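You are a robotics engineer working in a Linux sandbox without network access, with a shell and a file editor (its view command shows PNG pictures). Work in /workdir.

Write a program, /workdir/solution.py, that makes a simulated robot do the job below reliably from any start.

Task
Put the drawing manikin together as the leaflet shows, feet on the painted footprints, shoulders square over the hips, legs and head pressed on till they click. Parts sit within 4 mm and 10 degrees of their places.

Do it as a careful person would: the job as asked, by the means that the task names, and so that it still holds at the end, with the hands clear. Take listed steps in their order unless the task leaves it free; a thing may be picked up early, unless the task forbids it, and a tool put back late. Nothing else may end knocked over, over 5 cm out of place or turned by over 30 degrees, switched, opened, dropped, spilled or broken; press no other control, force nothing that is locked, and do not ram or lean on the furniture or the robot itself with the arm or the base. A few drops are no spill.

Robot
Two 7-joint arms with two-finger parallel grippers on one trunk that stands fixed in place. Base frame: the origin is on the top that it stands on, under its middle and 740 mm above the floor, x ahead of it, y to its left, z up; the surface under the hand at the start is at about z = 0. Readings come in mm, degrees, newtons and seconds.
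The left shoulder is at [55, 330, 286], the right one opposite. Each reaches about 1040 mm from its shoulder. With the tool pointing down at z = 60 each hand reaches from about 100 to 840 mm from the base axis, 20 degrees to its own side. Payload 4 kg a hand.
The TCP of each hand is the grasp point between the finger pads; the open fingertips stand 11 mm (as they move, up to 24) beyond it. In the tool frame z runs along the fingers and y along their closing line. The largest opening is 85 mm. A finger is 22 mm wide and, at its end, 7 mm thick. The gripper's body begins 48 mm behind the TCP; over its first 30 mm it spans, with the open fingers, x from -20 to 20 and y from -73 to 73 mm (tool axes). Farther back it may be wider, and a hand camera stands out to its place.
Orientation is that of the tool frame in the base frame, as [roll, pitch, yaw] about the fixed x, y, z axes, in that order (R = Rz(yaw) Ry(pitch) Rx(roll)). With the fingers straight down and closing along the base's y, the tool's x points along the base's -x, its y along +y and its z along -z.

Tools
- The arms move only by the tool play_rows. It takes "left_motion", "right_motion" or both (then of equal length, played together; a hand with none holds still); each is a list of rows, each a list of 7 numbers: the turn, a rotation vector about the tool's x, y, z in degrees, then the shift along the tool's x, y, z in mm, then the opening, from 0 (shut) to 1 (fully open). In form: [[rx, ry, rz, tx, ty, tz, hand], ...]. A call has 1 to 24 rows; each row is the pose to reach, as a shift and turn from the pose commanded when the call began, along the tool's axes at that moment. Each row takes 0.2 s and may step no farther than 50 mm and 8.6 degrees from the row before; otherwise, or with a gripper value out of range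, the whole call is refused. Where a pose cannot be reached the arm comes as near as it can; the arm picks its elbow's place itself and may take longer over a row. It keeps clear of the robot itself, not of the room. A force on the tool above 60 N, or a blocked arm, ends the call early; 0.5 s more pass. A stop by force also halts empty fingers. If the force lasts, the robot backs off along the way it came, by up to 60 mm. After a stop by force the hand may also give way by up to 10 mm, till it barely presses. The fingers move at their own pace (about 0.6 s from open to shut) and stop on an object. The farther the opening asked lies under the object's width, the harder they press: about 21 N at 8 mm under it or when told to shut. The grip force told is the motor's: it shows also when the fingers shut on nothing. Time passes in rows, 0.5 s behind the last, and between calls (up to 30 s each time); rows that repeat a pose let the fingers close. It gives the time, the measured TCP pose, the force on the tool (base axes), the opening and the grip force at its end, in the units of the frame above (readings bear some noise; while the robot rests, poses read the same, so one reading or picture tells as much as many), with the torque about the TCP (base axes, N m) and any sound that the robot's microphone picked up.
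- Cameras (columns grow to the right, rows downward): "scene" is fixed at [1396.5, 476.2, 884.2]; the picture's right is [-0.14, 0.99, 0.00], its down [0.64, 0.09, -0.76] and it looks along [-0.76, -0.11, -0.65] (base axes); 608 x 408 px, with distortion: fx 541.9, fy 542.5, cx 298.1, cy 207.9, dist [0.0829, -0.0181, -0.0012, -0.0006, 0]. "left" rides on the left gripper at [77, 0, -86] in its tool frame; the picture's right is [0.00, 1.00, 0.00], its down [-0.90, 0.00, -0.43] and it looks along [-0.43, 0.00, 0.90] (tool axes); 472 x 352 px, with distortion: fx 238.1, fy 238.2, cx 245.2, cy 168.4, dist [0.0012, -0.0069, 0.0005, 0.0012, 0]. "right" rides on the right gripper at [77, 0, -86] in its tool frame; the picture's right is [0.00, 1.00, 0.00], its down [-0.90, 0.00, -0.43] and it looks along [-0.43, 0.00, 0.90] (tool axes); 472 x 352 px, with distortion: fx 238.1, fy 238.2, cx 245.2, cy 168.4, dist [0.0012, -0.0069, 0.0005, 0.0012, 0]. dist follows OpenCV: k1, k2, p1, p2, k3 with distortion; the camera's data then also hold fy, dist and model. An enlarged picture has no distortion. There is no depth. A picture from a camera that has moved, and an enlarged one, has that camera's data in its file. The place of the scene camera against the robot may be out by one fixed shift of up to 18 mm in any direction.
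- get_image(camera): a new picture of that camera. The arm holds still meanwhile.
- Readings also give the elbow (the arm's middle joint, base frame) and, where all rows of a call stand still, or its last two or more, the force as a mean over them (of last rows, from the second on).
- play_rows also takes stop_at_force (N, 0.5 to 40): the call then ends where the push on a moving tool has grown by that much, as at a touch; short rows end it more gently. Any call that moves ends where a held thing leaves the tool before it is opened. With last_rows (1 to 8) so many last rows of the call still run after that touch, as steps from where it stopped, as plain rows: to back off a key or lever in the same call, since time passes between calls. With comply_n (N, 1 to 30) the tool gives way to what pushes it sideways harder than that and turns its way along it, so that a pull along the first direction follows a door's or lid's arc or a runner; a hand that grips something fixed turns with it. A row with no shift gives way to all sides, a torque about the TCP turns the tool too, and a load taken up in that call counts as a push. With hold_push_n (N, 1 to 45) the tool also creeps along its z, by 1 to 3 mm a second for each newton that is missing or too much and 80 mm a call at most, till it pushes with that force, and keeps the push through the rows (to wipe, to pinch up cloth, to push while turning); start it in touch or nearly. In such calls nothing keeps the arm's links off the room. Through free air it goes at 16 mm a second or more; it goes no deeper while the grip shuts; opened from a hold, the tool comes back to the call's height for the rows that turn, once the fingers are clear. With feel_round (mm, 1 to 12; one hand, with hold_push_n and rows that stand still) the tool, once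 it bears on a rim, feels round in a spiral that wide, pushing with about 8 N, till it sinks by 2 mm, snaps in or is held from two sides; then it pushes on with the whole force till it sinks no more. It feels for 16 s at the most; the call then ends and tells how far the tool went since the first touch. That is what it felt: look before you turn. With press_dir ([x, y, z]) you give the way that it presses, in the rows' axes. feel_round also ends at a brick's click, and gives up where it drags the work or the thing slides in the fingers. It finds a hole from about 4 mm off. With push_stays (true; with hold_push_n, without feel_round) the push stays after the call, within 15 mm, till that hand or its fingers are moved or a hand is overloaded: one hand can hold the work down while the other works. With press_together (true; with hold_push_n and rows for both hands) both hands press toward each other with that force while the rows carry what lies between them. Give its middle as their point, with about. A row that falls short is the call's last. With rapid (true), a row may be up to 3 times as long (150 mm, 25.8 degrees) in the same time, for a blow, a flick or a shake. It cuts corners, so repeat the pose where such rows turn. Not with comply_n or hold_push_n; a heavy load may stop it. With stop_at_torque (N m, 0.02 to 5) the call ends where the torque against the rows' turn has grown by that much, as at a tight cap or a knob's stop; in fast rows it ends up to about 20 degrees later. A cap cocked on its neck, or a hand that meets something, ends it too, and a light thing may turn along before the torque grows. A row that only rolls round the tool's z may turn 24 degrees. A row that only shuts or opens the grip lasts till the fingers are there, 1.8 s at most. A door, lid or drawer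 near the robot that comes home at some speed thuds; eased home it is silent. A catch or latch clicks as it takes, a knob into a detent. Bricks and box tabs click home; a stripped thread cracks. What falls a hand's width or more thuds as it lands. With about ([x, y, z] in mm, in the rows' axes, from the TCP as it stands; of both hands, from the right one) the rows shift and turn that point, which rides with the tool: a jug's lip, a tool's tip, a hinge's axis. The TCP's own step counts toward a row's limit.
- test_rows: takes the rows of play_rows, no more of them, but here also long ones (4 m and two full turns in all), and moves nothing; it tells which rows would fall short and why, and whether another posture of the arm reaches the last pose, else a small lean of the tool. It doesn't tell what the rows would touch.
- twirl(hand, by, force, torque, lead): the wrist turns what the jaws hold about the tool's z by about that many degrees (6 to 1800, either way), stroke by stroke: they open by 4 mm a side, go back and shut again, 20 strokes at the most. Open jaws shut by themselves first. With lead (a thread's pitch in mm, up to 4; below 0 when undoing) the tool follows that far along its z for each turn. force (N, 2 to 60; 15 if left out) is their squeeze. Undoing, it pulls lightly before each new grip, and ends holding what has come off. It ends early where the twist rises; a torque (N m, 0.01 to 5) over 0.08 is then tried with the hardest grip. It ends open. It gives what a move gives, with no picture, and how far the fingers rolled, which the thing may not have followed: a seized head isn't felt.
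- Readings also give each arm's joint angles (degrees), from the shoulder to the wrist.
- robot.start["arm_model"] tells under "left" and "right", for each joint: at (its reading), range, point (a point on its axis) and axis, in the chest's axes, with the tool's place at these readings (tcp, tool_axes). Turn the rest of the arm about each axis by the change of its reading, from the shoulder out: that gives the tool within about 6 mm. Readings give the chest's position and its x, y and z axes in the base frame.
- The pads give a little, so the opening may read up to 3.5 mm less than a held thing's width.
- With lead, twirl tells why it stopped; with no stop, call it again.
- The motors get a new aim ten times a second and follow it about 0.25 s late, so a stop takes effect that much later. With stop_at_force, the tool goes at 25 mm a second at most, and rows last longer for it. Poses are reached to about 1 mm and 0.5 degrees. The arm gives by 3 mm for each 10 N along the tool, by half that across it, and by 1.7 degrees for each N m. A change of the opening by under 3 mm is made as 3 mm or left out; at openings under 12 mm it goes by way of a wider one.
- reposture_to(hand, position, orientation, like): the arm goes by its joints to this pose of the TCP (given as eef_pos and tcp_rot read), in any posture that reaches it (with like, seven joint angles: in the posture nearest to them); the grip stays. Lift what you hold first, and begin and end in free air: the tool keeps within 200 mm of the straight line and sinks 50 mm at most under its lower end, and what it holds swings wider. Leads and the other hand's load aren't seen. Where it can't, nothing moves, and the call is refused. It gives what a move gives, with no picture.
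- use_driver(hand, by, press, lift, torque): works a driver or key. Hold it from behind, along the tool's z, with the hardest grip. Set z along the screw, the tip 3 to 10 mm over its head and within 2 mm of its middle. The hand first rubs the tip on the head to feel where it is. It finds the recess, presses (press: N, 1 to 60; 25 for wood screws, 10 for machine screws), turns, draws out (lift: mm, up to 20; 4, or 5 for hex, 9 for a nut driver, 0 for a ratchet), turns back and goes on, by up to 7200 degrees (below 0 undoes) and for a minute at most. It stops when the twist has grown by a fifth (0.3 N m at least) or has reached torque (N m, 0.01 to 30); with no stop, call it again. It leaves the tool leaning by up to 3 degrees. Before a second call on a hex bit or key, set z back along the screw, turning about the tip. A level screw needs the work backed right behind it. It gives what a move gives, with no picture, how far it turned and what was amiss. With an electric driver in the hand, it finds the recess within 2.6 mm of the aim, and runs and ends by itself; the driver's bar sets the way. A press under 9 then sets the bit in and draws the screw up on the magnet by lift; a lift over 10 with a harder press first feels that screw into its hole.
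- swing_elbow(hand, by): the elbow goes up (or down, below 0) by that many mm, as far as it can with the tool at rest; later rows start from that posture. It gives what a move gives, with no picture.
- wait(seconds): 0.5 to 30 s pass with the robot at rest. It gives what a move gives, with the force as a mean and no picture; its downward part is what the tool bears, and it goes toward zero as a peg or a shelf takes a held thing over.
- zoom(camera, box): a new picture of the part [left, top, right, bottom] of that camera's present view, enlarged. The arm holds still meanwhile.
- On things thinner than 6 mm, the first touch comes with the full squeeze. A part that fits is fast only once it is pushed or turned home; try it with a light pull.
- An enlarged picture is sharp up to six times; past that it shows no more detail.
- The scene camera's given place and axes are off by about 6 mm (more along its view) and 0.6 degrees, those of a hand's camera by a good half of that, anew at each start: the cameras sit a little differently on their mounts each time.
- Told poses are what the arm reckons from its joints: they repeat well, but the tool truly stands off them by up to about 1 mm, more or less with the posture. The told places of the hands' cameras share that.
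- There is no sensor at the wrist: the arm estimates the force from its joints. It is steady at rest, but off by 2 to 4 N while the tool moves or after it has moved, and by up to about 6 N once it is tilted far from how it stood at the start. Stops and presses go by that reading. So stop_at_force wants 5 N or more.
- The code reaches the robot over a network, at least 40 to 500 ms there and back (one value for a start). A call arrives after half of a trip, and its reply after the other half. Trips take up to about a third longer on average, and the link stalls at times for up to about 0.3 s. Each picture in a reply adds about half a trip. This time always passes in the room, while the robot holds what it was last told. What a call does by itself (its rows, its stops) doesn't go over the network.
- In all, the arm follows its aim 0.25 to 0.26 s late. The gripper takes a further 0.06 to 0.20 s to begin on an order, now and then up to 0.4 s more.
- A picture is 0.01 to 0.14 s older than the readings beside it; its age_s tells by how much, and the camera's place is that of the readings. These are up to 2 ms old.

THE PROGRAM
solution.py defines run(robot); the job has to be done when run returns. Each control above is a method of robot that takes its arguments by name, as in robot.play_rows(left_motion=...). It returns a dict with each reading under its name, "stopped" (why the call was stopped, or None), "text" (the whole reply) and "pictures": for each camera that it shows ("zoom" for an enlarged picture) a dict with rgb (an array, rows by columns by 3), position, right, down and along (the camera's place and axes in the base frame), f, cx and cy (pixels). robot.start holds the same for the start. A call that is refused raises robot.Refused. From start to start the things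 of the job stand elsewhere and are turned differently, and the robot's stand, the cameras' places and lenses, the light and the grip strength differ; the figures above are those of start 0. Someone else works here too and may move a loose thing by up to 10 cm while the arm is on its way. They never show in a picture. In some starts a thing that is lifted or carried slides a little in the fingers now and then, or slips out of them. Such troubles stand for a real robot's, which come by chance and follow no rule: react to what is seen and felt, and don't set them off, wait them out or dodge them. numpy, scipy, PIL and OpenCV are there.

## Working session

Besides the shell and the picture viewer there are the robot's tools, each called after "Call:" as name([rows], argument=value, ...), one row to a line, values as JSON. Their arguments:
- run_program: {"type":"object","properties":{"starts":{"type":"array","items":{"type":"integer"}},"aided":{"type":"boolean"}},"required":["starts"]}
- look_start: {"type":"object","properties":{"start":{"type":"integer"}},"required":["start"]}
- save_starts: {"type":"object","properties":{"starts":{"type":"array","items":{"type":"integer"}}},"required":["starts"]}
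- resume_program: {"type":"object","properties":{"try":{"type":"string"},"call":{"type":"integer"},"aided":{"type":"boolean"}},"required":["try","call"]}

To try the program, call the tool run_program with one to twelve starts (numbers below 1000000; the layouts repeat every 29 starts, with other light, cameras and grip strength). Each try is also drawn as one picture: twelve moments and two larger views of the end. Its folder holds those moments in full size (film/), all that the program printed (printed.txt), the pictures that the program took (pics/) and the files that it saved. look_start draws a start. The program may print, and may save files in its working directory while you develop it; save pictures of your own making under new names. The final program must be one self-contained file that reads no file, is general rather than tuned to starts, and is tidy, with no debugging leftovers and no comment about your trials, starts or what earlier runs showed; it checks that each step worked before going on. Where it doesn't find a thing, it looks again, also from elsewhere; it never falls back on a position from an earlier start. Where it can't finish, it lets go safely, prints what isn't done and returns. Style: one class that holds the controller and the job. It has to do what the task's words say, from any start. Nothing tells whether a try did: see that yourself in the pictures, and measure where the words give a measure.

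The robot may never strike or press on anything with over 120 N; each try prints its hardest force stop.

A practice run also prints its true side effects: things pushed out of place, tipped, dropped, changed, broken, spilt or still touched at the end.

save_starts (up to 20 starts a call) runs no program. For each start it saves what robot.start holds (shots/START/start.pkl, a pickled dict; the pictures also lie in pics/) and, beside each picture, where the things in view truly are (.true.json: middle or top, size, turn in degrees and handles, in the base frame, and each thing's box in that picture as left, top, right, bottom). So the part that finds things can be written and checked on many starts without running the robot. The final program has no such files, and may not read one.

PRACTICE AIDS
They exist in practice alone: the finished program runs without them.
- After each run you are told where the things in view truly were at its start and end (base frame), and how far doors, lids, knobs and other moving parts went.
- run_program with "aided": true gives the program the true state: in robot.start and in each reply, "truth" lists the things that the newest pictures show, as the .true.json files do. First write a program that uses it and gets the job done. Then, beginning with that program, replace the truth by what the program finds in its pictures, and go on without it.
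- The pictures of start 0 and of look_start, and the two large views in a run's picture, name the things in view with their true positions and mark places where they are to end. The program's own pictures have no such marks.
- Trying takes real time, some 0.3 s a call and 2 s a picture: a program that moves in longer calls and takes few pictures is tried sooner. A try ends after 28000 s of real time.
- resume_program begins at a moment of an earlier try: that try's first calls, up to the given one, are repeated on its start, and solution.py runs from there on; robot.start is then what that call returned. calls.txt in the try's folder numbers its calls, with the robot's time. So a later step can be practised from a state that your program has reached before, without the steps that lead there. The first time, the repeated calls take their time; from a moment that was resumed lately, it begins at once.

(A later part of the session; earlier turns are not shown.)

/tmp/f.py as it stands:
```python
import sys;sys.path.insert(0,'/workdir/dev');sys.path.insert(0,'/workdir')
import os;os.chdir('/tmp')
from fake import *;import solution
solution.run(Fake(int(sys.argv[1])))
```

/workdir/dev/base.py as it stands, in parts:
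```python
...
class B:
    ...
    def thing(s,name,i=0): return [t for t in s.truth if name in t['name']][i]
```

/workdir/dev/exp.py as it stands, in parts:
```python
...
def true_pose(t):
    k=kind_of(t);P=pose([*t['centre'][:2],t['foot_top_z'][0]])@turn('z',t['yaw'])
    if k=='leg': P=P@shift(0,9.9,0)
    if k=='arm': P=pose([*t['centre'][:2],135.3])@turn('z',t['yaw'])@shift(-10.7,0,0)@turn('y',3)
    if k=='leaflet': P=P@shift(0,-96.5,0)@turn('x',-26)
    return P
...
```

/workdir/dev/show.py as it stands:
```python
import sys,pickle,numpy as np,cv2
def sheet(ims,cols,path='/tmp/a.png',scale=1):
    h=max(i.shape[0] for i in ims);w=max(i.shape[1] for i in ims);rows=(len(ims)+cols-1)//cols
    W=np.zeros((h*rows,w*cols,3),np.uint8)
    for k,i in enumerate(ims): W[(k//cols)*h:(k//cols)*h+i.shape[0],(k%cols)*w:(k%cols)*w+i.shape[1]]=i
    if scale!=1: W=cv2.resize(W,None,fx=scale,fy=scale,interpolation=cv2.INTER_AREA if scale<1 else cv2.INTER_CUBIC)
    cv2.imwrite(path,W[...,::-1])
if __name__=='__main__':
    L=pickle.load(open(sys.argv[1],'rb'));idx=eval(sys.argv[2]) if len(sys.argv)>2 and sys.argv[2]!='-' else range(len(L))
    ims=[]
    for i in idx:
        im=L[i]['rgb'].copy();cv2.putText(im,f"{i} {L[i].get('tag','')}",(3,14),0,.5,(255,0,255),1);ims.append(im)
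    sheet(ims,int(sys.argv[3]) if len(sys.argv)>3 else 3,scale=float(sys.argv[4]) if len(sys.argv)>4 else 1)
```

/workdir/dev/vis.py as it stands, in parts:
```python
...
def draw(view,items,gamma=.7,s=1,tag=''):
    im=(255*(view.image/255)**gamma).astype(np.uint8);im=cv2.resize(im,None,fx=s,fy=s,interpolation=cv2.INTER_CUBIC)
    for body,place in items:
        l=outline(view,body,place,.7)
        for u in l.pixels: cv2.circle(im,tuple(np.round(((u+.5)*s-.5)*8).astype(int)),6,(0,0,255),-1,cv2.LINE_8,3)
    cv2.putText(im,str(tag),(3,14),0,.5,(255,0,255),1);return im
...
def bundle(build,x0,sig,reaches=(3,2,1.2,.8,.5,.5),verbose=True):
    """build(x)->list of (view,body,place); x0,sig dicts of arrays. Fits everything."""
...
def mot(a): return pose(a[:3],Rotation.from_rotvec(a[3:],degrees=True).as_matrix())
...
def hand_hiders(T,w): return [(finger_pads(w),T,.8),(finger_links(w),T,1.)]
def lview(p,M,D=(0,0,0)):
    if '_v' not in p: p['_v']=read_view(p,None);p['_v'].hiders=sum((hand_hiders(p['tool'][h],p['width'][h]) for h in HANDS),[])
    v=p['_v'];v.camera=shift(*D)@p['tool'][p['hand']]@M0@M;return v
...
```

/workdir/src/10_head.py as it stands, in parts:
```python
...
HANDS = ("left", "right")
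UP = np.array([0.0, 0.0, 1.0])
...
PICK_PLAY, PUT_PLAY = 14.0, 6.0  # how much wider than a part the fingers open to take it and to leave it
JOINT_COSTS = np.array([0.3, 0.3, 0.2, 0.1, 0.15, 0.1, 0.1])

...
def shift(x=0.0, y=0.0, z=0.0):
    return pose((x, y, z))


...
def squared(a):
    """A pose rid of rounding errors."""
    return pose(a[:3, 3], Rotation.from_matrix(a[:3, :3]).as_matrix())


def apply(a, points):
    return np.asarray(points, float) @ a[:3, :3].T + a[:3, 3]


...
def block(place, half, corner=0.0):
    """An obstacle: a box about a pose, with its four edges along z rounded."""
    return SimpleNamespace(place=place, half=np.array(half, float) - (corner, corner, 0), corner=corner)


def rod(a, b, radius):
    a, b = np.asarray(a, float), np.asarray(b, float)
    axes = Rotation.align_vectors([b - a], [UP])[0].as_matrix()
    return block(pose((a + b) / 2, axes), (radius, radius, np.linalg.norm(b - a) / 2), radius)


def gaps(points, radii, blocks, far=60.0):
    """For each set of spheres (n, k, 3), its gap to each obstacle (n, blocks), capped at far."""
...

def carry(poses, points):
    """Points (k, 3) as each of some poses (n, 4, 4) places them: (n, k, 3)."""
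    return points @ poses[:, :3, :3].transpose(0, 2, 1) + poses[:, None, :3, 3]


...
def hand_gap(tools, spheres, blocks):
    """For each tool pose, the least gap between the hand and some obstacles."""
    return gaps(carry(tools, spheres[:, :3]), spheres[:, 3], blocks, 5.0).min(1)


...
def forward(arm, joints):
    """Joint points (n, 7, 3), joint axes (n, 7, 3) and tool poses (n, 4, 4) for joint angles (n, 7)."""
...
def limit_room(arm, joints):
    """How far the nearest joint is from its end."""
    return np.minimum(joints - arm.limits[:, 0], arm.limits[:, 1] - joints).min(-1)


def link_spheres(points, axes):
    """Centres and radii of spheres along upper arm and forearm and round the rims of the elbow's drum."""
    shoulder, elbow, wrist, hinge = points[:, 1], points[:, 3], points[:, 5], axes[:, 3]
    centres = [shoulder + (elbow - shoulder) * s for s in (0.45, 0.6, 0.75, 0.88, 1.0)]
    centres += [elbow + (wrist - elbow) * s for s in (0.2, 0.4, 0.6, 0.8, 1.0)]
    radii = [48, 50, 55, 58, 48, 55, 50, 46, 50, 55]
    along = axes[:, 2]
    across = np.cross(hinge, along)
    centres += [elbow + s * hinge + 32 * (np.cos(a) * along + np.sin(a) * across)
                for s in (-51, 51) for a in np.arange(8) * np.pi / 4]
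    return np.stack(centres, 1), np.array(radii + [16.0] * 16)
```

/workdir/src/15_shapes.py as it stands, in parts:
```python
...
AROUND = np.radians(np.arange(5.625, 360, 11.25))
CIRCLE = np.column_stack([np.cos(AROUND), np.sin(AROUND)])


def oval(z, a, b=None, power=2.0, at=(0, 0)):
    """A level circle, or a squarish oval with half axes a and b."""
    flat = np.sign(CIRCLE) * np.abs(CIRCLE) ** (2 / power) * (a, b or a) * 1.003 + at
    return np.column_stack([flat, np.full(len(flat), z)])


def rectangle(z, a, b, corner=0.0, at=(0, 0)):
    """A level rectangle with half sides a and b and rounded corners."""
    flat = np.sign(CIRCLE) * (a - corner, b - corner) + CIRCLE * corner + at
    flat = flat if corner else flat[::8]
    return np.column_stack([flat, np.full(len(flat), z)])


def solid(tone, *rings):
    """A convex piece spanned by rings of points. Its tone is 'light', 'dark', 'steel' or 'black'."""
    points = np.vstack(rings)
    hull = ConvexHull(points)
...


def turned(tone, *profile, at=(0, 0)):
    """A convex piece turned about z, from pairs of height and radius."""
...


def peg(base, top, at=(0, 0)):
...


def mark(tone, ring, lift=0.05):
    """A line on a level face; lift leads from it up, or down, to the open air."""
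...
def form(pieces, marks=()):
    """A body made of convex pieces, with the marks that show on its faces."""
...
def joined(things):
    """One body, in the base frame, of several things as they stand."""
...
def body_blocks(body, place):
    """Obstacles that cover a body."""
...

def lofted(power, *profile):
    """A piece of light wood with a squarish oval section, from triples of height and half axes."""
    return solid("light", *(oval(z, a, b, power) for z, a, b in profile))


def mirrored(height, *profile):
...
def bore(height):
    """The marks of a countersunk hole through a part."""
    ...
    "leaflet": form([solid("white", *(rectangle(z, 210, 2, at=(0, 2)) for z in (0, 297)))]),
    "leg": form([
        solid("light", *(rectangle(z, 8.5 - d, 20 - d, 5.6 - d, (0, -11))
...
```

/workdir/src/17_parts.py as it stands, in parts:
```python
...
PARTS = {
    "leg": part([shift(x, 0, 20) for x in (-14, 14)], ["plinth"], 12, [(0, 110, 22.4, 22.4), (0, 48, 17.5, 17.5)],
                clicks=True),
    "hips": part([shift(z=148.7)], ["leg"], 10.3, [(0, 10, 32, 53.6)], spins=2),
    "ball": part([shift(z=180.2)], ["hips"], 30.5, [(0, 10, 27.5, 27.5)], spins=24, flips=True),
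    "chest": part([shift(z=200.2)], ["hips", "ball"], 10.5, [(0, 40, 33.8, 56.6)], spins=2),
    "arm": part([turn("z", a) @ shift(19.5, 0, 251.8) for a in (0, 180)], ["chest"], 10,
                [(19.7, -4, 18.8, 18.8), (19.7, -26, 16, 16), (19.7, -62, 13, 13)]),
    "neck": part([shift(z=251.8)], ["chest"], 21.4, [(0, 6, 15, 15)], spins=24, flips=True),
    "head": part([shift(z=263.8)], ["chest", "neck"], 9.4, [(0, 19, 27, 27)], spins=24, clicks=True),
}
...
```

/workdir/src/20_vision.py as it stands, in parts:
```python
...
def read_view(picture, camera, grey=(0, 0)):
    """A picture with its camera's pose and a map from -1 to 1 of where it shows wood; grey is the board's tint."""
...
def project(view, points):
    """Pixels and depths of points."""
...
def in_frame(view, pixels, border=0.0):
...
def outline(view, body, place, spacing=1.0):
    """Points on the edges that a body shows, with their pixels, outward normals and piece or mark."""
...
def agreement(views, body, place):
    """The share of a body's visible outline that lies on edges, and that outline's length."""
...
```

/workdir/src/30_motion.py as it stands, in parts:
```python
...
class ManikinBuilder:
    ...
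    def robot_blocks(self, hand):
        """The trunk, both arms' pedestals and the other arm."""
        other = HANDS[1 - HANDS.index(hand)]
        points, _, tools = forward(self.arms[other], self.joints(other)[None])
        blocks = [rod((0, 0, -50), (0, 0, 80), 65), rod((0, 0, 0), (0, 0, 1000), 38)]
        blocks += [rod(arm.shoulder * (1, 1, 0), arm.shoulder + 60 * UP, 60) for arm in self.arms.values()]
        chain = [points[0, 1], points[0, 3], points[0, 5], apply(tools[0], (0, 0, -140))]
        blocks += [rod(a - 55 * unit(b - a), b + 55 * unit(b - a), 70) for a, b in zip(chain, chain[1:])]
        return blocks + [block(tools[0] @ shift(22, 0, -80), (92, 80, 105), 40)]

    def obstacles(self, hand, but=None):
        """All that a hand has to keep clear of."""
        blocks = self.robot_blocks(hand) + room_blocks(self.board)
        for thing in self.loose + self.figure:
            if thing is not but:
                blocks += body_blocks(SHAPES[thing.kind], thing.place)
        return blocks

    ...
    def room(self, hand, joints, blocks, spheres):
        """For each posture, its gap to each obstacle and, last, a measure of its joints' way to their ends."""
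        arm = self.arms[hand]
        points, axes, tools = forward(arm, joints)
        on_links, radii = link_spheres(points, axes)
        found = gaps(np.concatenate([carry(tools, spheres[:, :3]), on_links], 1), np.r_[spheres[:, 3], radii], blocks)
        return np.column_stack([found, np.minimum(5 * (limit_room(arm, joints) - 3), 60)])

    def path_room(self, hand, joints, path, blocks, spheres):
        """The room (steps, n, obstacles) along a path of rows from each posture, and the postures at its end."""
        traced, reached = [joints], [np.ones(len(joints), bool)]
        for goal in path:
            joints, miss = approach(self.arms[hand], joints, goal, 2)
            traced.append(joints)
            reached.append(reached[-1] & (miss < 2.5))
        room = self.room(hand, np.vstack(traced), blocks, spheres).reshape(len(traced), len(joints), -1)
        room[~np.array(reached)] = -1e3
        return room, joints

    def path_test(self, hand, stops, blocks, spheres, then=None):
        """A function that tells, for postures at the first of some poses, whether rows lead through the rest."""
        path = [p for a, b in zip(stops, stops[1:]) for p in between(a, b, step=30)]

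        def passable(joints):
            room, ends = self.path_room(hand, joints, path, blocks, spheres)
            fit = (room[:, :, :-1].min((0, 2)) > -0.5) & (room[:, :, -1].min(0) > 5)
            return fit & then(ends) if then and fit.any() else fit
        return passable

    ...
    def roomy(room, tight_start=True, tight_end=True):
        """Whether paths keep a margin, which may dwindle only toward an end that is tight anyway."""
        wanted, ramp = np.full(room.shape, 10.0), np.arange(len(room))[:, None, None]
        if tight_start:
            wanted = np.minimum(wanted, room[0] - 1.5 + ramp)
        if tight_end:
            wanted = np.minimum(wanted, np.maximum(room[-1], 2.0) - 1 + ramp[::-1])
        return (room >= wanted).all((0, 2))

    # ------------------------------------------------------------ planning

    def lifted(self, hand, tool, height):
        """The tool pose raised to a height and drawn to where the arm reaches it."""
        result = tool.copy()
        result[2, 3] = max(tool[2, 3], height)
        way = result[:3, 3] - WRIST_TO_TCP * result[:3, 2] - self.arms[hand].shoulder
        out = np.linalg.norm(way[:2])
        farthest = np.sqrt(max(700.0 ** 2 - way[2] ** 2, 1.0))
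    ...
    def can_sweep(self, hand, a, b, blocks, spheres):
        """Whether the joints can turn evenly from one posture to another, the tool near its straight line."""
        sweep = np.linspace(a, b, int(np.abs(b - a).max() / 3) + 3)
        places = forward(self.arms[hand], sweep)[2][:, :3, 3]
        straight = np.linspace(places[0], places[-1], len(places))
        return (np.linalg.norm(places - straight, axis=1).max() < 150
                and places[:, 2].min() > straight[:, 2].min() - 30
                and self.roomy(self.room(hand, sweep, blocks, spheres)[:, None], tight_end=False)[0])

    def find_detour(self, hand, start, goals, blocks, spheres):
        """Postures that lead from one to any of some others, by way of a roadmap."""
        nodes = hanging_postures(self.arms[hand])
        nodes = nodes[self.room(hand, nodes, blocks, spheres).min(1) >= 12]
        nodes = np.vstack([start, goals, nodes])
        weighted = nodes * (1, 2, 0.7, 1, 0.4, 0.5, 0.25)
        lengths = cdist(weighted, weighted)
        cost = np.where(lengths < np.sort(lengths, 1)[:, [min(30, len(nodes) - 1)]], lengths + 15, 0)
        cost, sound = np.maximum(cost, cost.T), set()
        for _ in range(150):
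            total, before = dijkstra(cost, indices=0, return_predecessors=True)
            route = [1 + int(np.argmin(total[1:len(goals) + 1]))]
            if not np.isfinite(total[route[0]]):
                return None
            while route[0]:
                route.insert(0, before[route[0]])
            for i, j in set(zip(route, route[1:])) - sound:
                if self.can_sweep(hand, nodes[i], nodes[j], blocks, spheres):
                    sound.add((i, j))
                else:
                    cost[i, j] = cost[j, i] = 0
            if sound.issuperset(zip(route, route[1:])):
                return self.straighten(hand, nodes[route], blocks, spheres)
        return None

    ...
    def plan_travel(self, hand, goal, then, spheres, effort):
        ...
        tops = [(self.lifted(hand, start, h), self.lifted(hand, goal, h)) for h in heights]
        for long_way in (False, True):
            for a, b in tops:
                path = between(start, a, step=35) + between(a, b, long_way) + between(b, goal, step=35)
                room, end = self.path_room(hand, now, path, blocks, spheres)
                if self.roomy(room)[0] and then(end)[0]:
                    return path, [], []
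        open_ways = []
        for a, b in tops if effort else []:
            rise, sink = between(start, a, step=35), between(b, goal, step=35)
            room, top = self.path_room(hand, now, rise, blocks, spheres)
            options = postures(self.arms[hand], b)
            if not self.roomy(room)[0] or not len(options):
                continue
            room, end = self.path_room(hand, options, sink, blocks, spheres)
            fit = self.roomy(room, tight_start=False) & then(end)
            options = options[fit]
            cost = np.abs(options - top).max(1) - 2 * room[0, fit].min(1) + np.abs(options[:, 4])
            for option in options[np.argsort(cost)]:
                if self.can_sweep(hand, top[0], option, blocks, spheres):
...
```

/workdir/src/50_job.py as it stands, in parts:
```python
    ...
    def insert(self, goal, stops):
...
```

View /tmp/a.png

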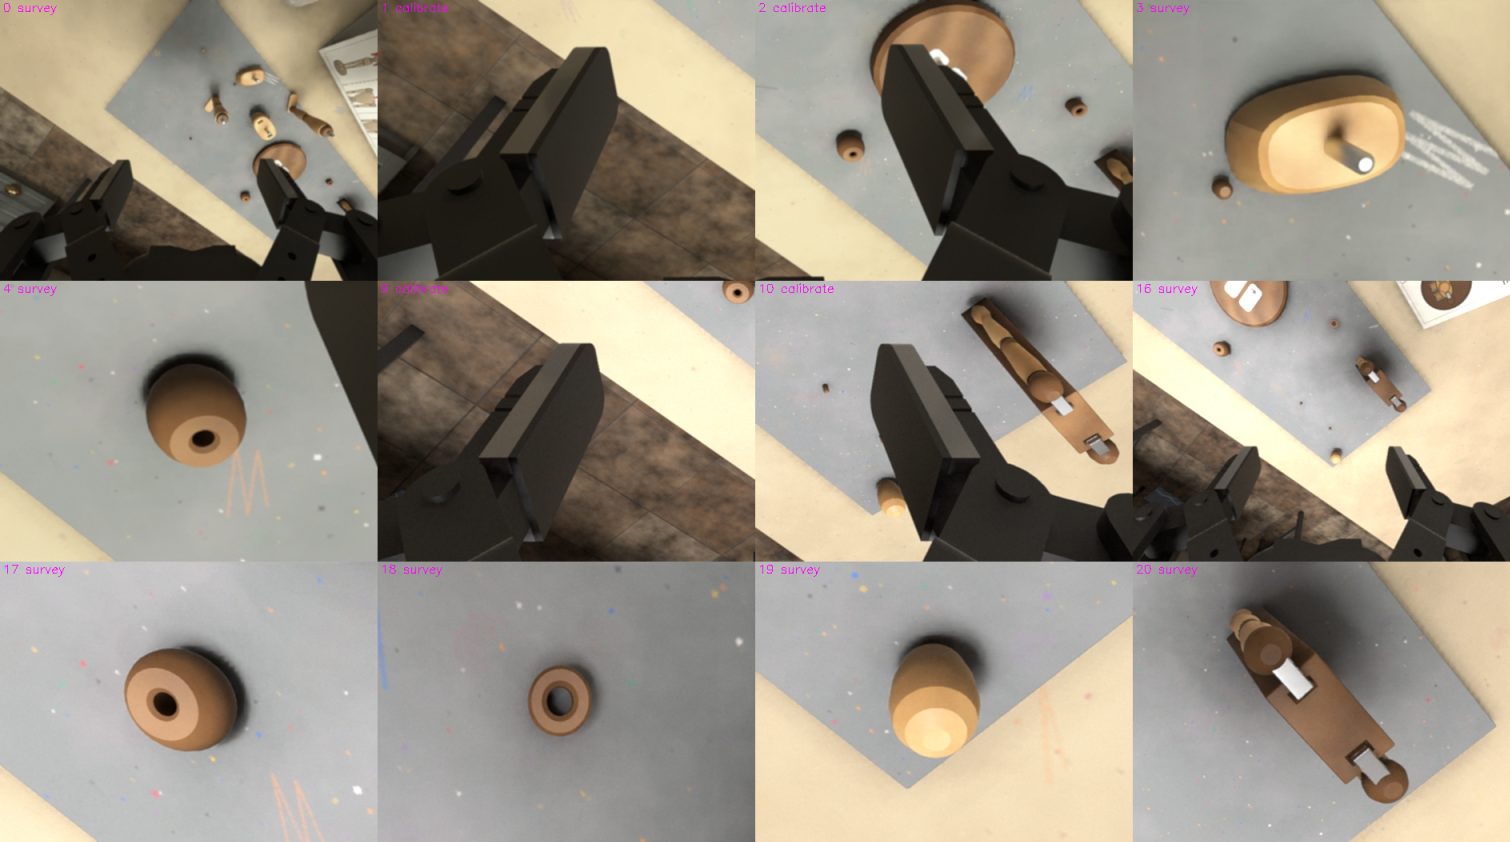

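```bash
cd /workdir; python3 - <<'E'
p='/workdir/src/10_head.py';s=open(p).read()
s=s.replace("for s in (0.45, 0.6, 0.75, 0.88, 1.0)]","for s in (0.15, 0.25, 0.35, 0.45, 0.55, 0.66, 0.77, 0.88, 1.0)]").replace("for s in (0.2, 0.4, 0.6, 0.8, 1.0)]","for s in (0.17, 0.34, 0.5, 0.67, 0.84, 1.0)]")
s=s.replace("radii = [48, 50, 55, 58, 48, 55, 50, 46, 50, 55]","radii = [70, 66, 62, 56, 53, 55, 57, 58, 48, 56, 53, 48, 46, 50, 55]")
open(p,'w').write(s)
p='/workdir/src/30_motion.py';s=open(p).read()
a=s.index('        room = self.room(hand, np.vstack(traced)');b=s.index('    def path_test')
s=s[:a]+'''        if len(joints) == 1:
            traced = [a + (b - a) * s for a, b in zip(traced, traced[1:]) for s in (0, 0.25, 0.5, 0.75)] + traced[-1:]
        room = self.room(hand, np.vstack(traced), blocks, spheres).reshape(len(traced), len(joints), len(blocks) + 1)
        room[:, ~reached] = -1e3
        return room, joints

'''+s[b:]
s=s.replace("traced, reached = [joints], [np.ones(len(joints), bool)]","traced, reached = [joints], np.ones(len(joints), bool)").replace("            reached.append(reached[-1] & (miss < 2.5))","            reached &= miss < 2.5")
a=s.index('        wanted, ramp = np.full');b=s.index('    # ------------------------------------------------------------ planning')
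s=s[:a]+'''        wanted = np.full(room.shape, 10.0)
        if tight_start:
            wanted = np.minimum(wanted, np.maximum(np.maximum.accumulate(room) - 4, np.clip(room[0] - 1.5, -30, 1)))
        if tight_end:
            wanted = np.minimum(wanted, np.maximum(np.maximum.accumulate(room[::-1])[::-1] - 4, 1))
        return (room >= wanted).all((0, 2))

'''+s[b:]
s=s.replace('''        sweep = np.linspace(a, b, int(np.abs(b - a).max() / 3) + 3)
        places = forward(self.arms[hand], sweep)[2][:, :3, 3]
        straight = np.linspace(places[0], places[-1], len(places))
        return (np.linalg.norm(places - straight, axis=1).max() < 150
                and places[:, 2].min() > straight[:, 2].min() - 30
                and self.roomy(self.room(hand, sweep, blocks, spheres)[:, None], tight_end=False)[0])
''','''        places = forward(self.arms[hand], np.linspace(a, b, 12))[2][:, :3, 3]
        straight = np.linspace(places[0], places[-1], len(places))
        if np.linalg.norm(places - straight, axis=1).max() > 150 or places[:, 2].min() < straight[:, 2].min() - 30:
            return False
        count = max(np.abs(b - a).max() / 3, np.linalg.norm(np.diff(places, axis=0), axis=1).max() * 0.7)
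        room = self.room(hand, np.linspace(a, b, int(count) + 3), blocks, spheres + (0, 0, 0, SWING))
        return self.roomy(room[:, None], tight_end=False)[0]
''')
s=s.replace('''        nodes = nodes[self.room(hand, nodes, blocks, spheres).min(1) >= 12]''','''        nodes = nodes[self.room(hand, nodes, blocks, spheres + (0, 0, 0, SWING)).min(1) >= 12]''')
s=s.replace('''        for a, b in tops if effort else []:
            rise''','''        for a, b in tops if effort else []:
            if hand_gap(np.array([a, b]), spheres + (0, 0, 0, SWING), blocks).min() < 4:
                continue
            rise''')
s=s.replace('''            if thing is not but:
                blocks += body_blocks(SHAPES[thing.kind], thing.place)''','''            if thing.kind == "leaflet":
                blocks.append(block(thing.place @ shift(0, 12, 150), (222, 20, 162)))
            elif thing is not but:
                blocks += body_blocks(SHAPES[thing.kind], thing.place)''')
open(p,'w').write(s)
p='/workdir/src/10_head.py';s=open(p).read()
s=s.replace("JOINT_COSTS =","SWING = 10.0  # more room for the hand while the arm changes its posture\nJOINT_COSTS =")
open(p,'w').write(s)
E
cat >> dev/vis.py <<'E'
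def logs(name): return pickle.load(open(f'/workdir/runs/{name}/log.pkl','rb'))
def rview(p,skip=()):
    v=read_view(p,squared(p['tool'][p['hand']]@p['mount']),p['grey'] if p['grey'] is not None else (0,0));v.hiders=sum((hand_hiders(p['tool'][h],p['width'][h]) for h in HANDS),[])
    v.hiders+=[(SHAPES[k],P,1.5) for i,(k,P,w) in enumerate(p['things']) if i not in skip];return v
def samples(L,kind,tags=('pick','seat','insert')):
    out=[]
    for n,p in enumerate(L):
        if p['tag'] not in tags: continue
        for i,(k,P,w) in enumerate(p['things']):
            if k!=kind: continue
            v=rview(p,[i]);l=outline(v,SHAPES[k],P);u=project(v,apply(P,SHAPES[k].points))[0]
            if len(l.points)>60 and in_frame(v,u).mean()>.7 and np.median(l.scale)>2.2: out.append((n,v,P,w))
    return out
def refit(shape,x0,sig,S,cols=6,scale=.62,reaches=(2.5,2,1.5,1.2,.8,.6,.5,.5)):
    """S: (tag,view,pose,where); every view has its own pose, loosely tied to the logged one"""
    G=np.zeros((len(S),6));sg=np.array([[1.5,1.5,.7,.3,.3,2] if s[3]!='held' else [1.5,1.5,.7,1.5,1.5,2] for s in S])
    def build(x):
        b=shape(x);return [(v,b,P@mot(g)) for (n,v,P,w),g in zip(S,x['G'])]
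    x=bundle(build,dict(x0,G=G),dict(sig,G=sg),reaches,verbose=False)
    for k in x0: print(k,np.round(x[k],2).tolist())
    print('dz',x['G'][:,2].round(1),[round(agreement([v],b,P)[0],2) for v,b,P in build(x)])
    sheet([draw(v,[(b,P)],.7,tag=s[0]) for s,(v,b,P) in zip(S,build(x))][:18],cols,scale=scale);return x
E
cat > /tmp/g.py <<'E'
import sys;sys.path.insert(0,'/workdir/dev')
from vis import *
A=logs('011_start0');B=logs('011_start18')
S=samples(A,'hips')+samples(B,'hips')
S=[(n,v,P@shift(z=-.4 if w=='figure' else 0),w) for n,v,P,w in S][:12]
print([(n,w) for n,v,P,w in S])
def shape(x):
    R=x['R'];return form([lofted(x['p'],*[tuple(r) for r in R]),peg(R[-1,0],x['top'])],[mark('crease',oval(*R[-1],x['p']))])
refit(shape,dict(R=np.array([(0,25,14.6),(4,27,16),(16,25.9,15.2),(28,22,13),(30,20,12)],float),p=2.7,top=62.),dict(R=np.array([(.001,1,1),(2,.3,.3),(3,1,1),(2,1,1),(.3,1,1)]),p=.3,top=.3),S,cols=4,scale=.8)
E
time python3 /tmp/g.py
```

```text
[(28, 'loose'), (29, 'loose'), (34, 'loose'), (35, 'loose'), (36, 'held'), (38, 'held'), (39, 'figure'), (43, 'figure'), (44, 'figure'), (45, 'figure'), (49, 'figure'), (51, 'figure')]
R [[-0.0, 24.86, 14.83], [4.0, 26.94, 15.99], [16.07, 25.94, 15.2], [28.43, 21.82, 12.94], [30.42, 19.26, 11.51]]
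p 2.73
top 62.03
dz [-0.2 -0.7  0.1  0.3  0.4  0.1 -0.8  0.7 -0.7  0.8  0.6  0.2] [np.float64(0.83), np.float64(0.87), np.float64(0.9), np.float64(0.87), np.float64(0.76), np.float64(0.76), np.float64(0.8), np.float64(0.9), np.float64(0.74), np.float64(0.8), np.float64(0.82), np.float64(0.85)]
real	0m11.664s
user	0m11.866s
sys	0m0.261s
```

View /tmp/a.png

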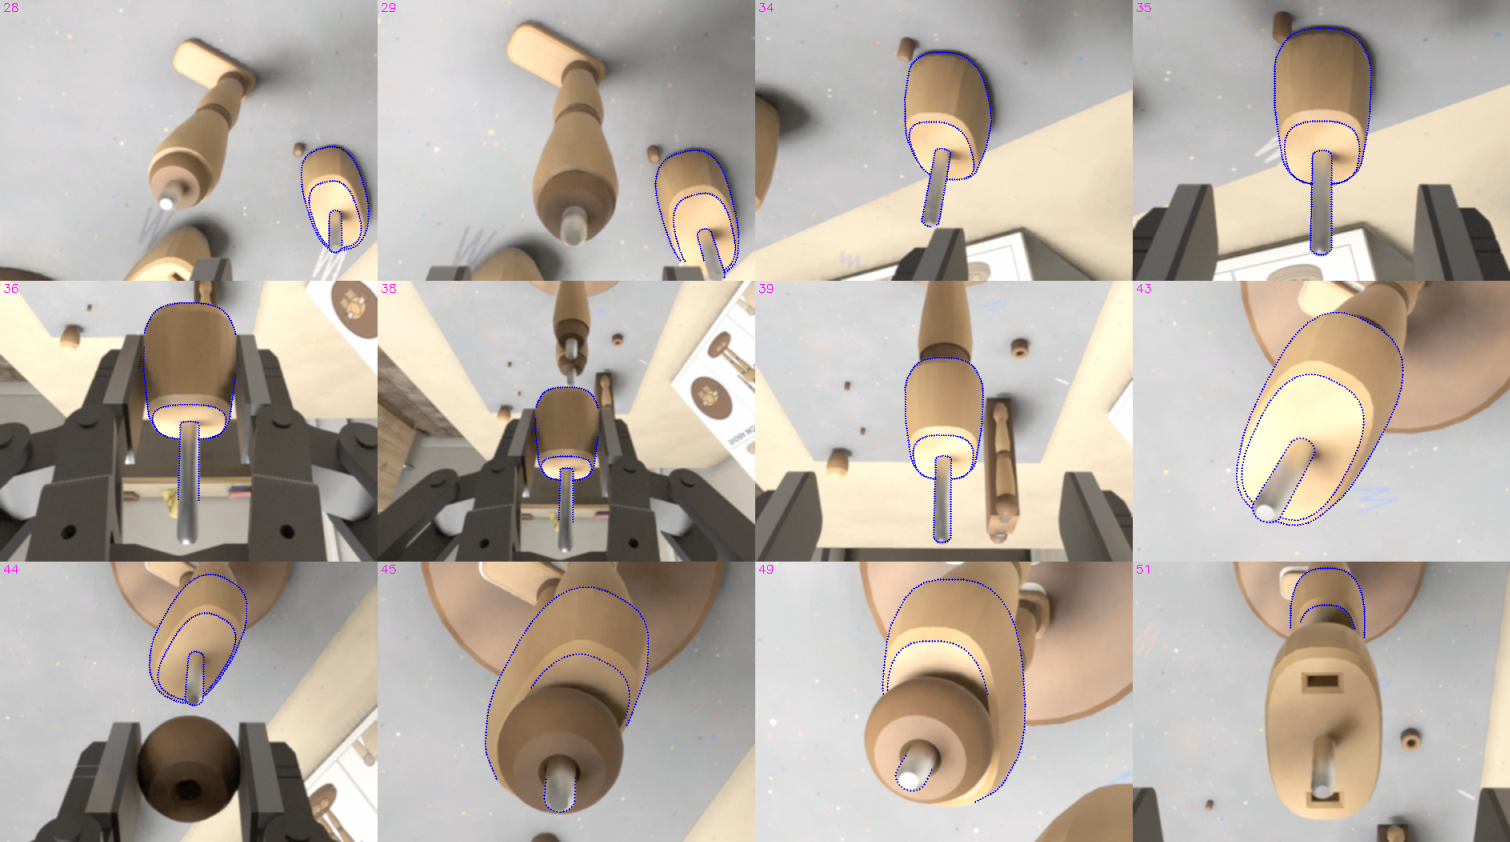

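```bash
cd /workdir; cat > /tmp/g.py <<'E'
import sys;sys.path.insert(0,'/workdir/dev')
from vis import *
A=logs('011_start0');B=logs('011_start18')
S=samples(A,'chest',('pick','seat','insert','survey'))+samples(B,'chest',('pick','seat','insert','survey'))
S=[(n,v,P@shift(z=-2 if w=='figure' else 0),w) for n,v,P,w in S][:12]
print([(n,w) for n,v,P,w in S])
def shape(x):
    R=x['R'];H=R[-1,0];s=x['s']
    return form([lofted(x['p'],*[tuple(r) for r in R]),peg(H,x['top'])],[mark('crease',oval(*R[-1],x['p']))]+[mark('hole',rectangle(H-s[5],s[1],s[2],at=(k*s[0],0)),s[5]+.1) for k in(-1,1)]+[mark('crease',rectangle(H,s[3],s[4],at=(k*s[0],0))) for k in(-1,1)])
refit(shape,dict(R=np.array([(0,15.4,10.5),(2.5,18.5,12),(21.7,25.2,15.6),(35,28,16.9),(48.5,28.5,16.8),(52,26,15.5)],float),p=2.7,top=73.,s=np.array([19.5,1.9,4.3,3.2,5.5,1.3])),dict(R=np.array([(.001,1,1),(1,1,1),(3,1,1),(3,1,.3),(2,.3,.3),(.3,1,1)]),p=.3,top=.3,s=np.array([1,.5,.5,.5,.5,.2])),S,cols=4,scale=.8)
E
time python3 /tmp/g.py
```

```text
[(5, 'loose'), (12, 'loose'), (22, 'loose'), (23, 'loose'), (46, 'loose'), (47, 'loose'), (48, 'held'), (50, 'held'), (51, 'figure'), (10, 'loose'), (17, 'loose')]
R [[0.0, 15.4, 10.21], [2.92, 19.95, 11.9], [22.31, 26.0, 15.65], [36.3, 28.27, 16.86], [48.09, 28.29, 16.69], [51.07, 26.38, 15.68]]
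p 2.74
top 73.55
s [19.08, 1.65, 4.16, 3.11, 5.62, 1.43]
dz [-0.1  2.6 -0.3 -0.3 -0.3  0.1 -0.8 -0.3  0.6 -2.  -1.9] [np.float64(0.54), np.float64(0.74), np.float64(0.91), np.float64(0.87), np.float64(0.94), np.float64(0.83), np.float64(0.82), np.float64(0.77), np.float64(0.84), np.float64(0.94), np.float64(0.97)]
real	0m16.187s
user	0m17.320s
sys	0m0.217s
```

View /tmp/a.png

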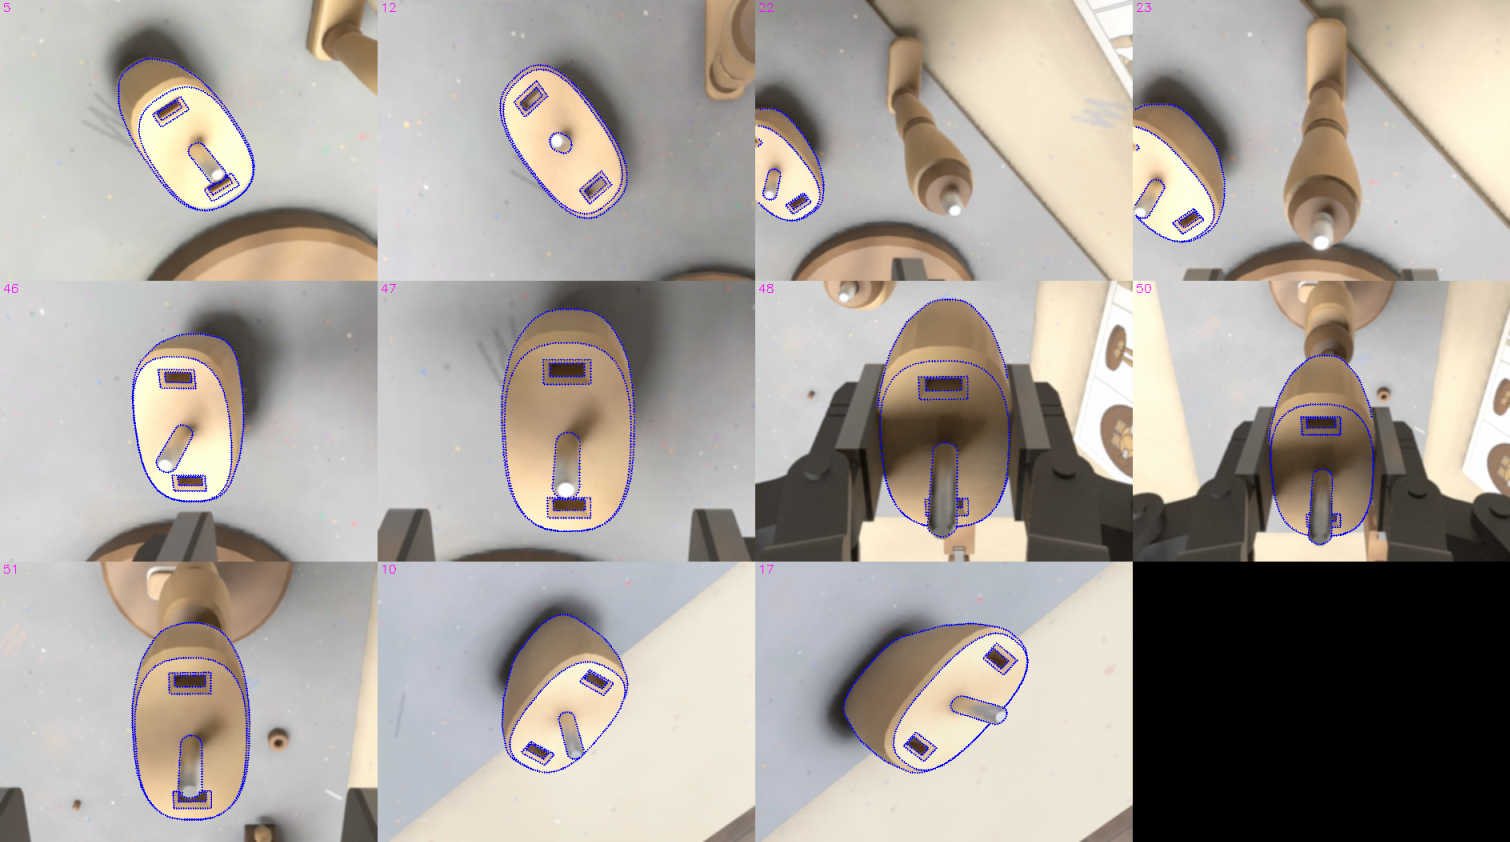

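```bash
cd /workdir; cat > /tmp/g.py <<'E'
import sys;sys.path.insert(0,'/workdir/dev')
from vis import *
A=logs('011_start0');B=logs('011_start18')
S=samples(A,'leg')+samples(B,'leg')
S=[s for s in S if s[3]!='figure'][::2][:9]+[s for s in S if s[3]=='figure'][::3][:3]
print([(n,w) for n,v,P,w in S])
def shape(x):
    f=x['f'];z=x['z'];r=x['r'];T=lambda tone,*ii:turned(tone,*[(z[i],r[j]) for i,j in ii])
    return form([solid("light",*(rectangle(h,f[0]-d,f[1]-d,f[2]-d,(0,f[3])) for h,d in((0,1),(1,0),(f[4]-1.5,0),(f[4],1.4)))),
      turned('dark',(f[4],r[0]),(z[0],r[1]),(z[1],r[2])),T('light',(1,3),(2,4),(3,5),(4,6)),T('dark',(4,7),(5,8),(6,8),(7,7)),T('light',(7,9),(8,10),(9,11),(10,12)),T('dark',(10,13),(11,14),(12,15)),peg(z[12],z[13])],[mark('crease',oval(z[12],r[15]))])
refit(shape,dict(f=np.array([8.5,20,5.6,-11,9]),z=np.array([12.8,17.9,40,51.6,64.2,67.2,71.2,74.2,94.8,112.3,120.7,125.4,128.2,139]),r=np.array([6.8,7.4,6,5.8,8,8.8,7.7,5.8,7.8,8,10.3,11.2,10.3,10,8.7,7.3])),dict(f=np.array([.5,.5,1,.5,.5]),z=np.array([.7,.7,2,2,.7,.5,.5,.7,2,2,.7,.7,.3,.3]),r=.4),S,cols=4,scale=.8)
im=cv2.imread('/tmp/a.png')
S=samples(A,'head',('survey',))+samples(B,'head',('survey',))
S=[(n,v,fit([v],joined([SimpleNamespace(kind='head',place=P)]),P,(5,5,.01,.01,.01,.01),6)@P,w) for n,v,P,w in S]
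for i in (18,19,20,21):
    p=L9[i];v=lview(p,ML9 if p['hand']=='left' else np.eye(4));print(p['tag'],p['hand'],p['width'])
print(len(S))
cv2.imwrite('/tmp/b.png',im)
sheet([L9[i]['rgb'] for i in (18,19,20,21,22)]+[draw(v,[(SHAPES['head'],P)]) for n,v,P,w in S][:3],4,scale=.8)
a=cv2.imread('/tmp/a.png');cv2.imwrite('/tmp/a.png',np.vstack([im[:281],a[:,:im.shape[1]]]))
E
time python3 /tmp/g.py
```

```text
[(22, 'loose'), (24, 'held'), (28, 'loose'), (30, 'held'), (21, 'loose'), (23, 'held'), (27, 'loose'), (29, 'held'), (27, 'figure'), (33, 'figure'), (43, 'figure')]
f [8.46, 20.07, 5.85, -11.0, 7.99]
z [12.7, 17.87, 40.27, 53.2, 64.1, 64.43, 71.21, 73.68, 96.28, 112.22, 120.45, 125.2, 128.54, 139.3]
r [6.71, 7.35, 6.0, 6.64, 7.96, 8.69, 7.39, 5.8, 7.76, 7.92, 10.37, 11.39, 10.43, 10.43, 8.78, 7.47]
dz [-1.  -0.3 -0.1 -0.6  0.3  0.4  1.4 -0.7  0.9 -0.5  0.3] [np.float64(0.8), np.float64(0.82), np.float64(0.79), np.float64(0.87), np.float64(0.85), np.float64(0.85), np.float64(0.84), np.float64(0.81), np.float64(0.78), np.float64(0.57), np.float64(0.68)]
head right {'left': 85.1, 'right': 45.6}
head held right {'left': 85.1, 'right': 26.9}
head left {'left': 85.1, 'right': 26.9}
head left {'left': 85.1, 'right': 26.9}
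2
real	0m22.269s
user	0m22.869s
sys	0m0.212s
```

View /tmp/a.png

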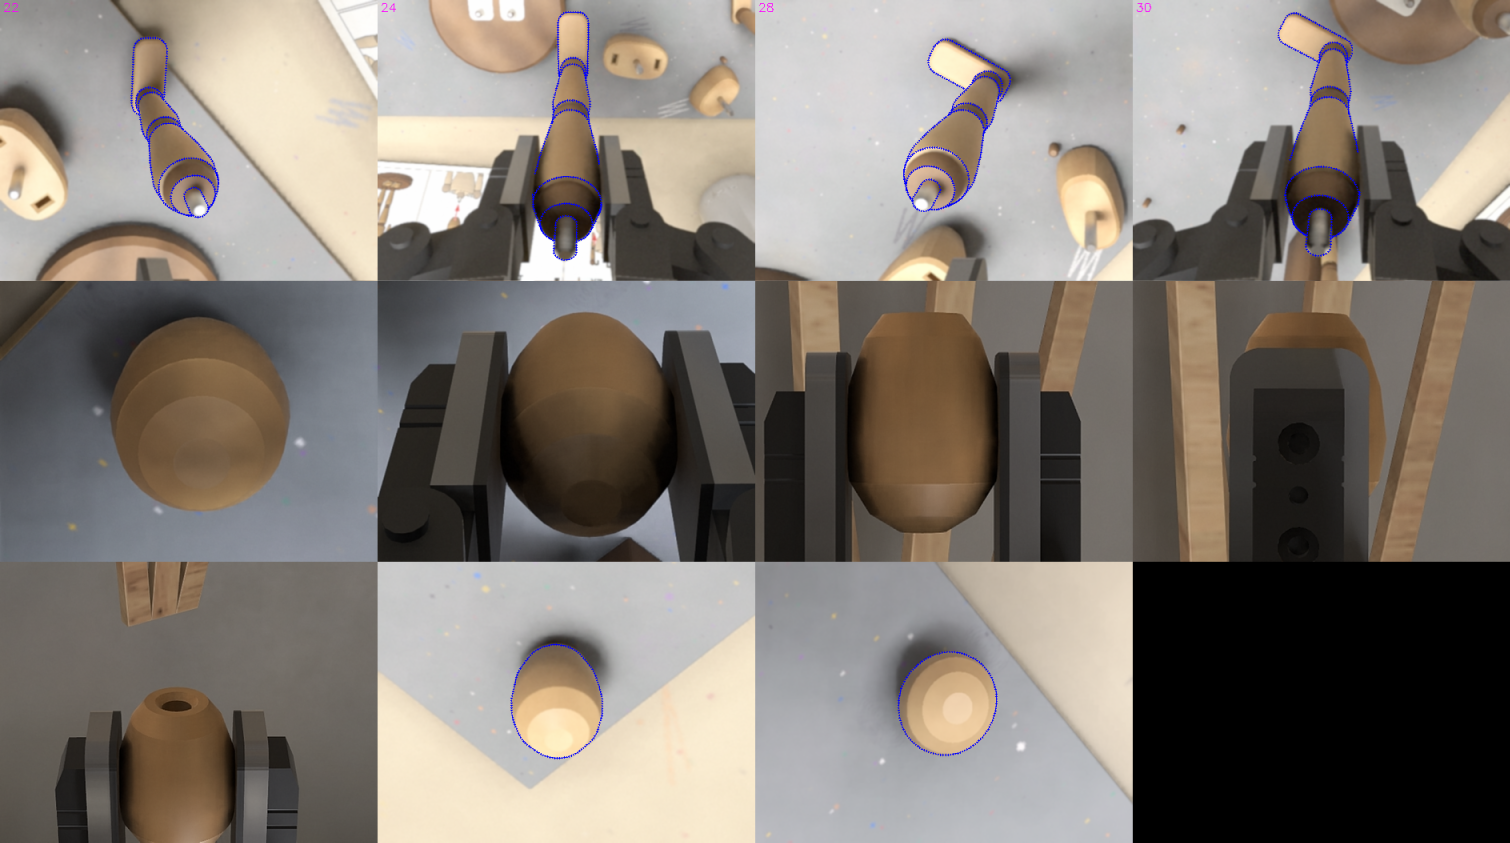

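```bash
cd /workdir; python3 - <<'E'
p='/workdir/src/15_shapes.py';s=open(p).read()
a=s.index('    "leg": form([')
s=s[:a]+'''    "stud": form([turned("dark", (0, 3.2), (9, 3.2))]),
    "leg": form([
        solid("light", *(rectangle(z, 8.45 - d, 20 - d, 5.8 - d, (0, -11))
                         for z, d in ((0, 1), (1, 0), (6.8, 0), (8.3, 1.4)))),
        turned("dark", (8.3, 6.7), (12.7, 7.35), (17.9, 6)),
        turned("light", (17.9, 6.2), (40.2, 7.95), (53, 8.7), (64.1, 7.45)),
        turned("dark", (64.1, 6), (66.5, 7.8), (71.2, 7.8), (73.8, 5.8)),
        turned("light", (73.8, 7.95), (96, 10.35), (112.2, 11.35), (120.5, 10.4)),
        turned("dark", (120.5, 10.3), (125.2, 8.8), (128.3, 7.45)), peg(128.3, 139)],
        [mark("crease", oval(128.3, 7.45))]),
    "hips": form([lofted((0, 24.85, 14.8), (4, 26.95, 16), (16, 25.95, 15.2), (28.1, 21.85, 12.95), (30.1, 19.3, 11.5)),
                  peg(30.1, 62)], [mark("crease", oval(30.1, 19.3, 11.5, SQUARISH))]),
    "ball": form([turned("dark", *mirrored(20, (0, 9.5), (3.4, 12.1), (6.7, 13.4), (9.8, 13.75)))],
                 bore(20) + [mark("crease", oval(20, 9.5)), mark("crease", oval(0, 9.5), -0.05)]),
    "chest": form([lofted((0, 15.4, 10.2), (3, 19.95, 11.9), (22.3, 26, 15.65), (36.3, 28.3, 16.9), (48, 28.3, 16.7),
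                          (51, 26.4, 15.7)), peg(51, 73.3)],
                  [mark("hole", rectangle(49.55, 1.65, 4.15, at=(x, 0)), 1.55) for x in (-19.1, 19.1)]
                  + [mark("crease", oval(51, 26.4, 15.7, SQUARISH))]),
    "arm": form([
        turned("dark", (6.1, 4), (2.55, 8), (-2, 9.35), (-4.1, 9.4), (-7.4, 9), (-11.5, 7.5), at=(20.5, 0)),
        turned("light", (-11.5, 7.6), (-25.9, 8), (-48.4, 6), at=(20.5, 0)),
        turned("dark", (-48.4, 4.3), (-50.2, 6.1), (-54.8, 6.1), (-56.5, 4.3), at=(20.5, 0)),
        turned("light", (-56.5, 6.05), (-66.4, 6.6), (-89.5, 4.2), at=(20.5, 0)),
        solid("light", *(oval(z, a, b, at=(20.5, 0)) for z, a, b in
                         ((-89.5, 2.5, 3.35), (-97.6, 4, 6.7), (-106.8, 3.6, 6), (-112.7, 1.8, 3)))),
        solid("steel", *(rectangle(z, 9.5, 3.7, at=(8.25, 0)) for z in (0, 3.3))),
        solid("steel", *(rectangle(z, 1.25, 3.7) for z in (-10, 0)))]),
    "neck": form([turned("dark", *mirrored(12, (0, 6.5), (1, 7.5)))], bore(12)),
    "head": form([turned("light", (0, 6.8), (4, 9.6), (11, 12.3), (19.5, 13.5), (23.5, 13.3), (28.5, 12.1),
                         (33.7, 8.9), (36.4, 4))],
                 [mark("crease", oval(28.5, 12.1)), mark("crease", oval(33.7, 8.9)), mark("hole", oval(1.3, 3.3), -1.4)]),
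}
'''
s=s.replace('''def lofted(power, *profile):''','''def lofted(*profile):''').replace("oval(z, a, b, power) for z, a, b in profile","oval(z, a, b, SQUARISH) for z, a, b in profile")
s=s.replace("CIRCLE = np.column_stack([np.cos(AROUND), np.sin(AROUND)])\n","CIRCLE = np.column_stack([np.cos(AROUND), np.sin(AROUND)])\nSQUARISH = 2.73\n")
open(p,'w').write(s)
p='/workdir/src/17_parts.py';s=open(p).read()
s=s.replace('shift(z=148.7)], ["leg"], 10.3','shift(z=148.3)], ["leg"], 10.7').replace('shift(z=180.2)], ["hips"], 30.5','shift(z=178.4)], ["hips"], 32').replace('shift(z=200.2)], ["hips", "ball"], 10.5','shift(z=198.4)], ["hips", "ball"], 12')
s=s.replace('shift(19.5, 0, 251.8)','shift(19.1, 0, 249.4)').replace('(19.7, ','(20.5, ').replace('shift(z=251.8)], ["chest"], 21.4','shift(z=249.4)], ["chest"], 22.3').replace('shift(z=263.8)], ["chest", "neck"], 9.4','shift(z=261.4)], ["chest", "neck"], 10.3').replace("(0, 110, 22.4, 22.4)","(0, 110, 22.7, 22.7)")
open(p,'w').write(s)
E
sed -i 's/shift(-10.7,0,0)/shift(-11.4,0,0)/' dev/exp.py
for k in 0 18 5 22 ; do python3 /tmp/f.py $k > /tmp/o$k 2>&1; echo $k $(grep -c repo /tmp/o$k) $(grep -c seated /tmp/o$k) $(grep -E "play|repo" /tmp/o$k | tail -1 | cut -c1-7) $(tail -1 /tmp/o$k | cut -c1-80); done
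```

```text
0 0 0 ValueError: min() iterable argument is empty
18 0 0 ValueError: min() iterable argument is empty
5 0 0 ValueError: min() iterable argument is empty
22 0 0 ValueError: min() iterable argument is empty
```

```bash
cd /workdir; python3 - <<'E'
p='/workdir/src/30_motion.py';s=open(p).read()
s=s.replace('''        """The trunk, both arms' pedestals and the other arm."""''','''        """The trunk and the other arm."""''')
s=s.replace('''        blocks += [rod(arm.shoulder * (1, 1, 0), arm.shoulder + 60 * UP, 60) for arm in self.arms.values()]
        chain = [points[0, 1], points[0, 3]''','''        chain = [points[0, 1] * (1, 1, 0), points[0, 1], points[0, 3]''')
a=s.index('        """For each posture, its gap to each obstacle');b=s.index('    def path_room')
s=s[:a]+'''        """For each posture, its gap to each obstacle and, last, a measure of the room that the arm leaves itself."""
        arm = self.arms[hand]
        points, axes, tools = forward(arm, joints)
        on_hand, (on_links, radii) = carry(tools, spheres[:, :3]), link_spheres(points, axes)
        found = np.minimum(gaps(on_hand, spheres[:, 3], blocks), gaps(on_links, radii, blocks))
        own = [(segment_distance(on_hand, arm.shoulder, end) - spheres[:, 3]).min(1) - 55
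               for end in (points[:, 3], points[:, 1] * (1, 1, 0))]
        return np.column_stack([found, np.minimum(np.min(own + [5 * (limit_room(arm, joints) - 3)], 0), 60)])

'''+s[b:]
open(p,'w').write(s)
p='/workdir/src/10_head.py';s=open(p).read()
s=s.replace('''def carry(poses, points):''','''def segment_distance(points, start, ends):
    """Distances of sets of points (n, k, 3) from the lines that run from one start to each of some ends (n, 3)."""
    points, lines = points - start, (ends - start)[:, None]
    share = np.clip((points * lines).sum(2) / (lines * lines).sum(2), 0, 1)
    return np.linalg.norm(points - share[..., None] * lines, axis=2)


def carry(poses, points):''')
open(p,'w').write(s)
E
cat > /tmp/sum.sh <<'E'
k=$1; python3 /tmp/f.py $k > /tmp/o$k 2>&1; echo $k repo $(grep -c repo /tmp/o$k) seated $(grep -c seated /tmp/o$k) $(grep -E "play|repo" /tmp/o$k | tail -1 | cut -c1-7) $(grep -E "Error" /tmp/o$k | tail -1 | cut -c1-80)
E
time (echo 0 18 5 22 7 9 14 15 | xargs -n1 -P2 bash /tmp/sum.sh)
```

```text
18 repo 0 seated 0 2.2 KeyError: 'crease'
0 repo 0 seated 0 1.8 KeyError: 'crease'
5 repo 0 seated 0 2.2 KeyError: 'crease'
22 repo 0 seated 0 1.6 KeyError: 'crease'
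7 repo 0 seated 0 2.0 KeyError: 'crease'
9 repo 0 seated 0 2.2 KeyError: 'crease'
14 repo 0 seated 0 2.2 KeyError: 'crease'
15 repo 0 seated 0 2.0 KeyError: 'crease'
real	0m2.679s
user	0m4.814s
sys	0m0.373s
```

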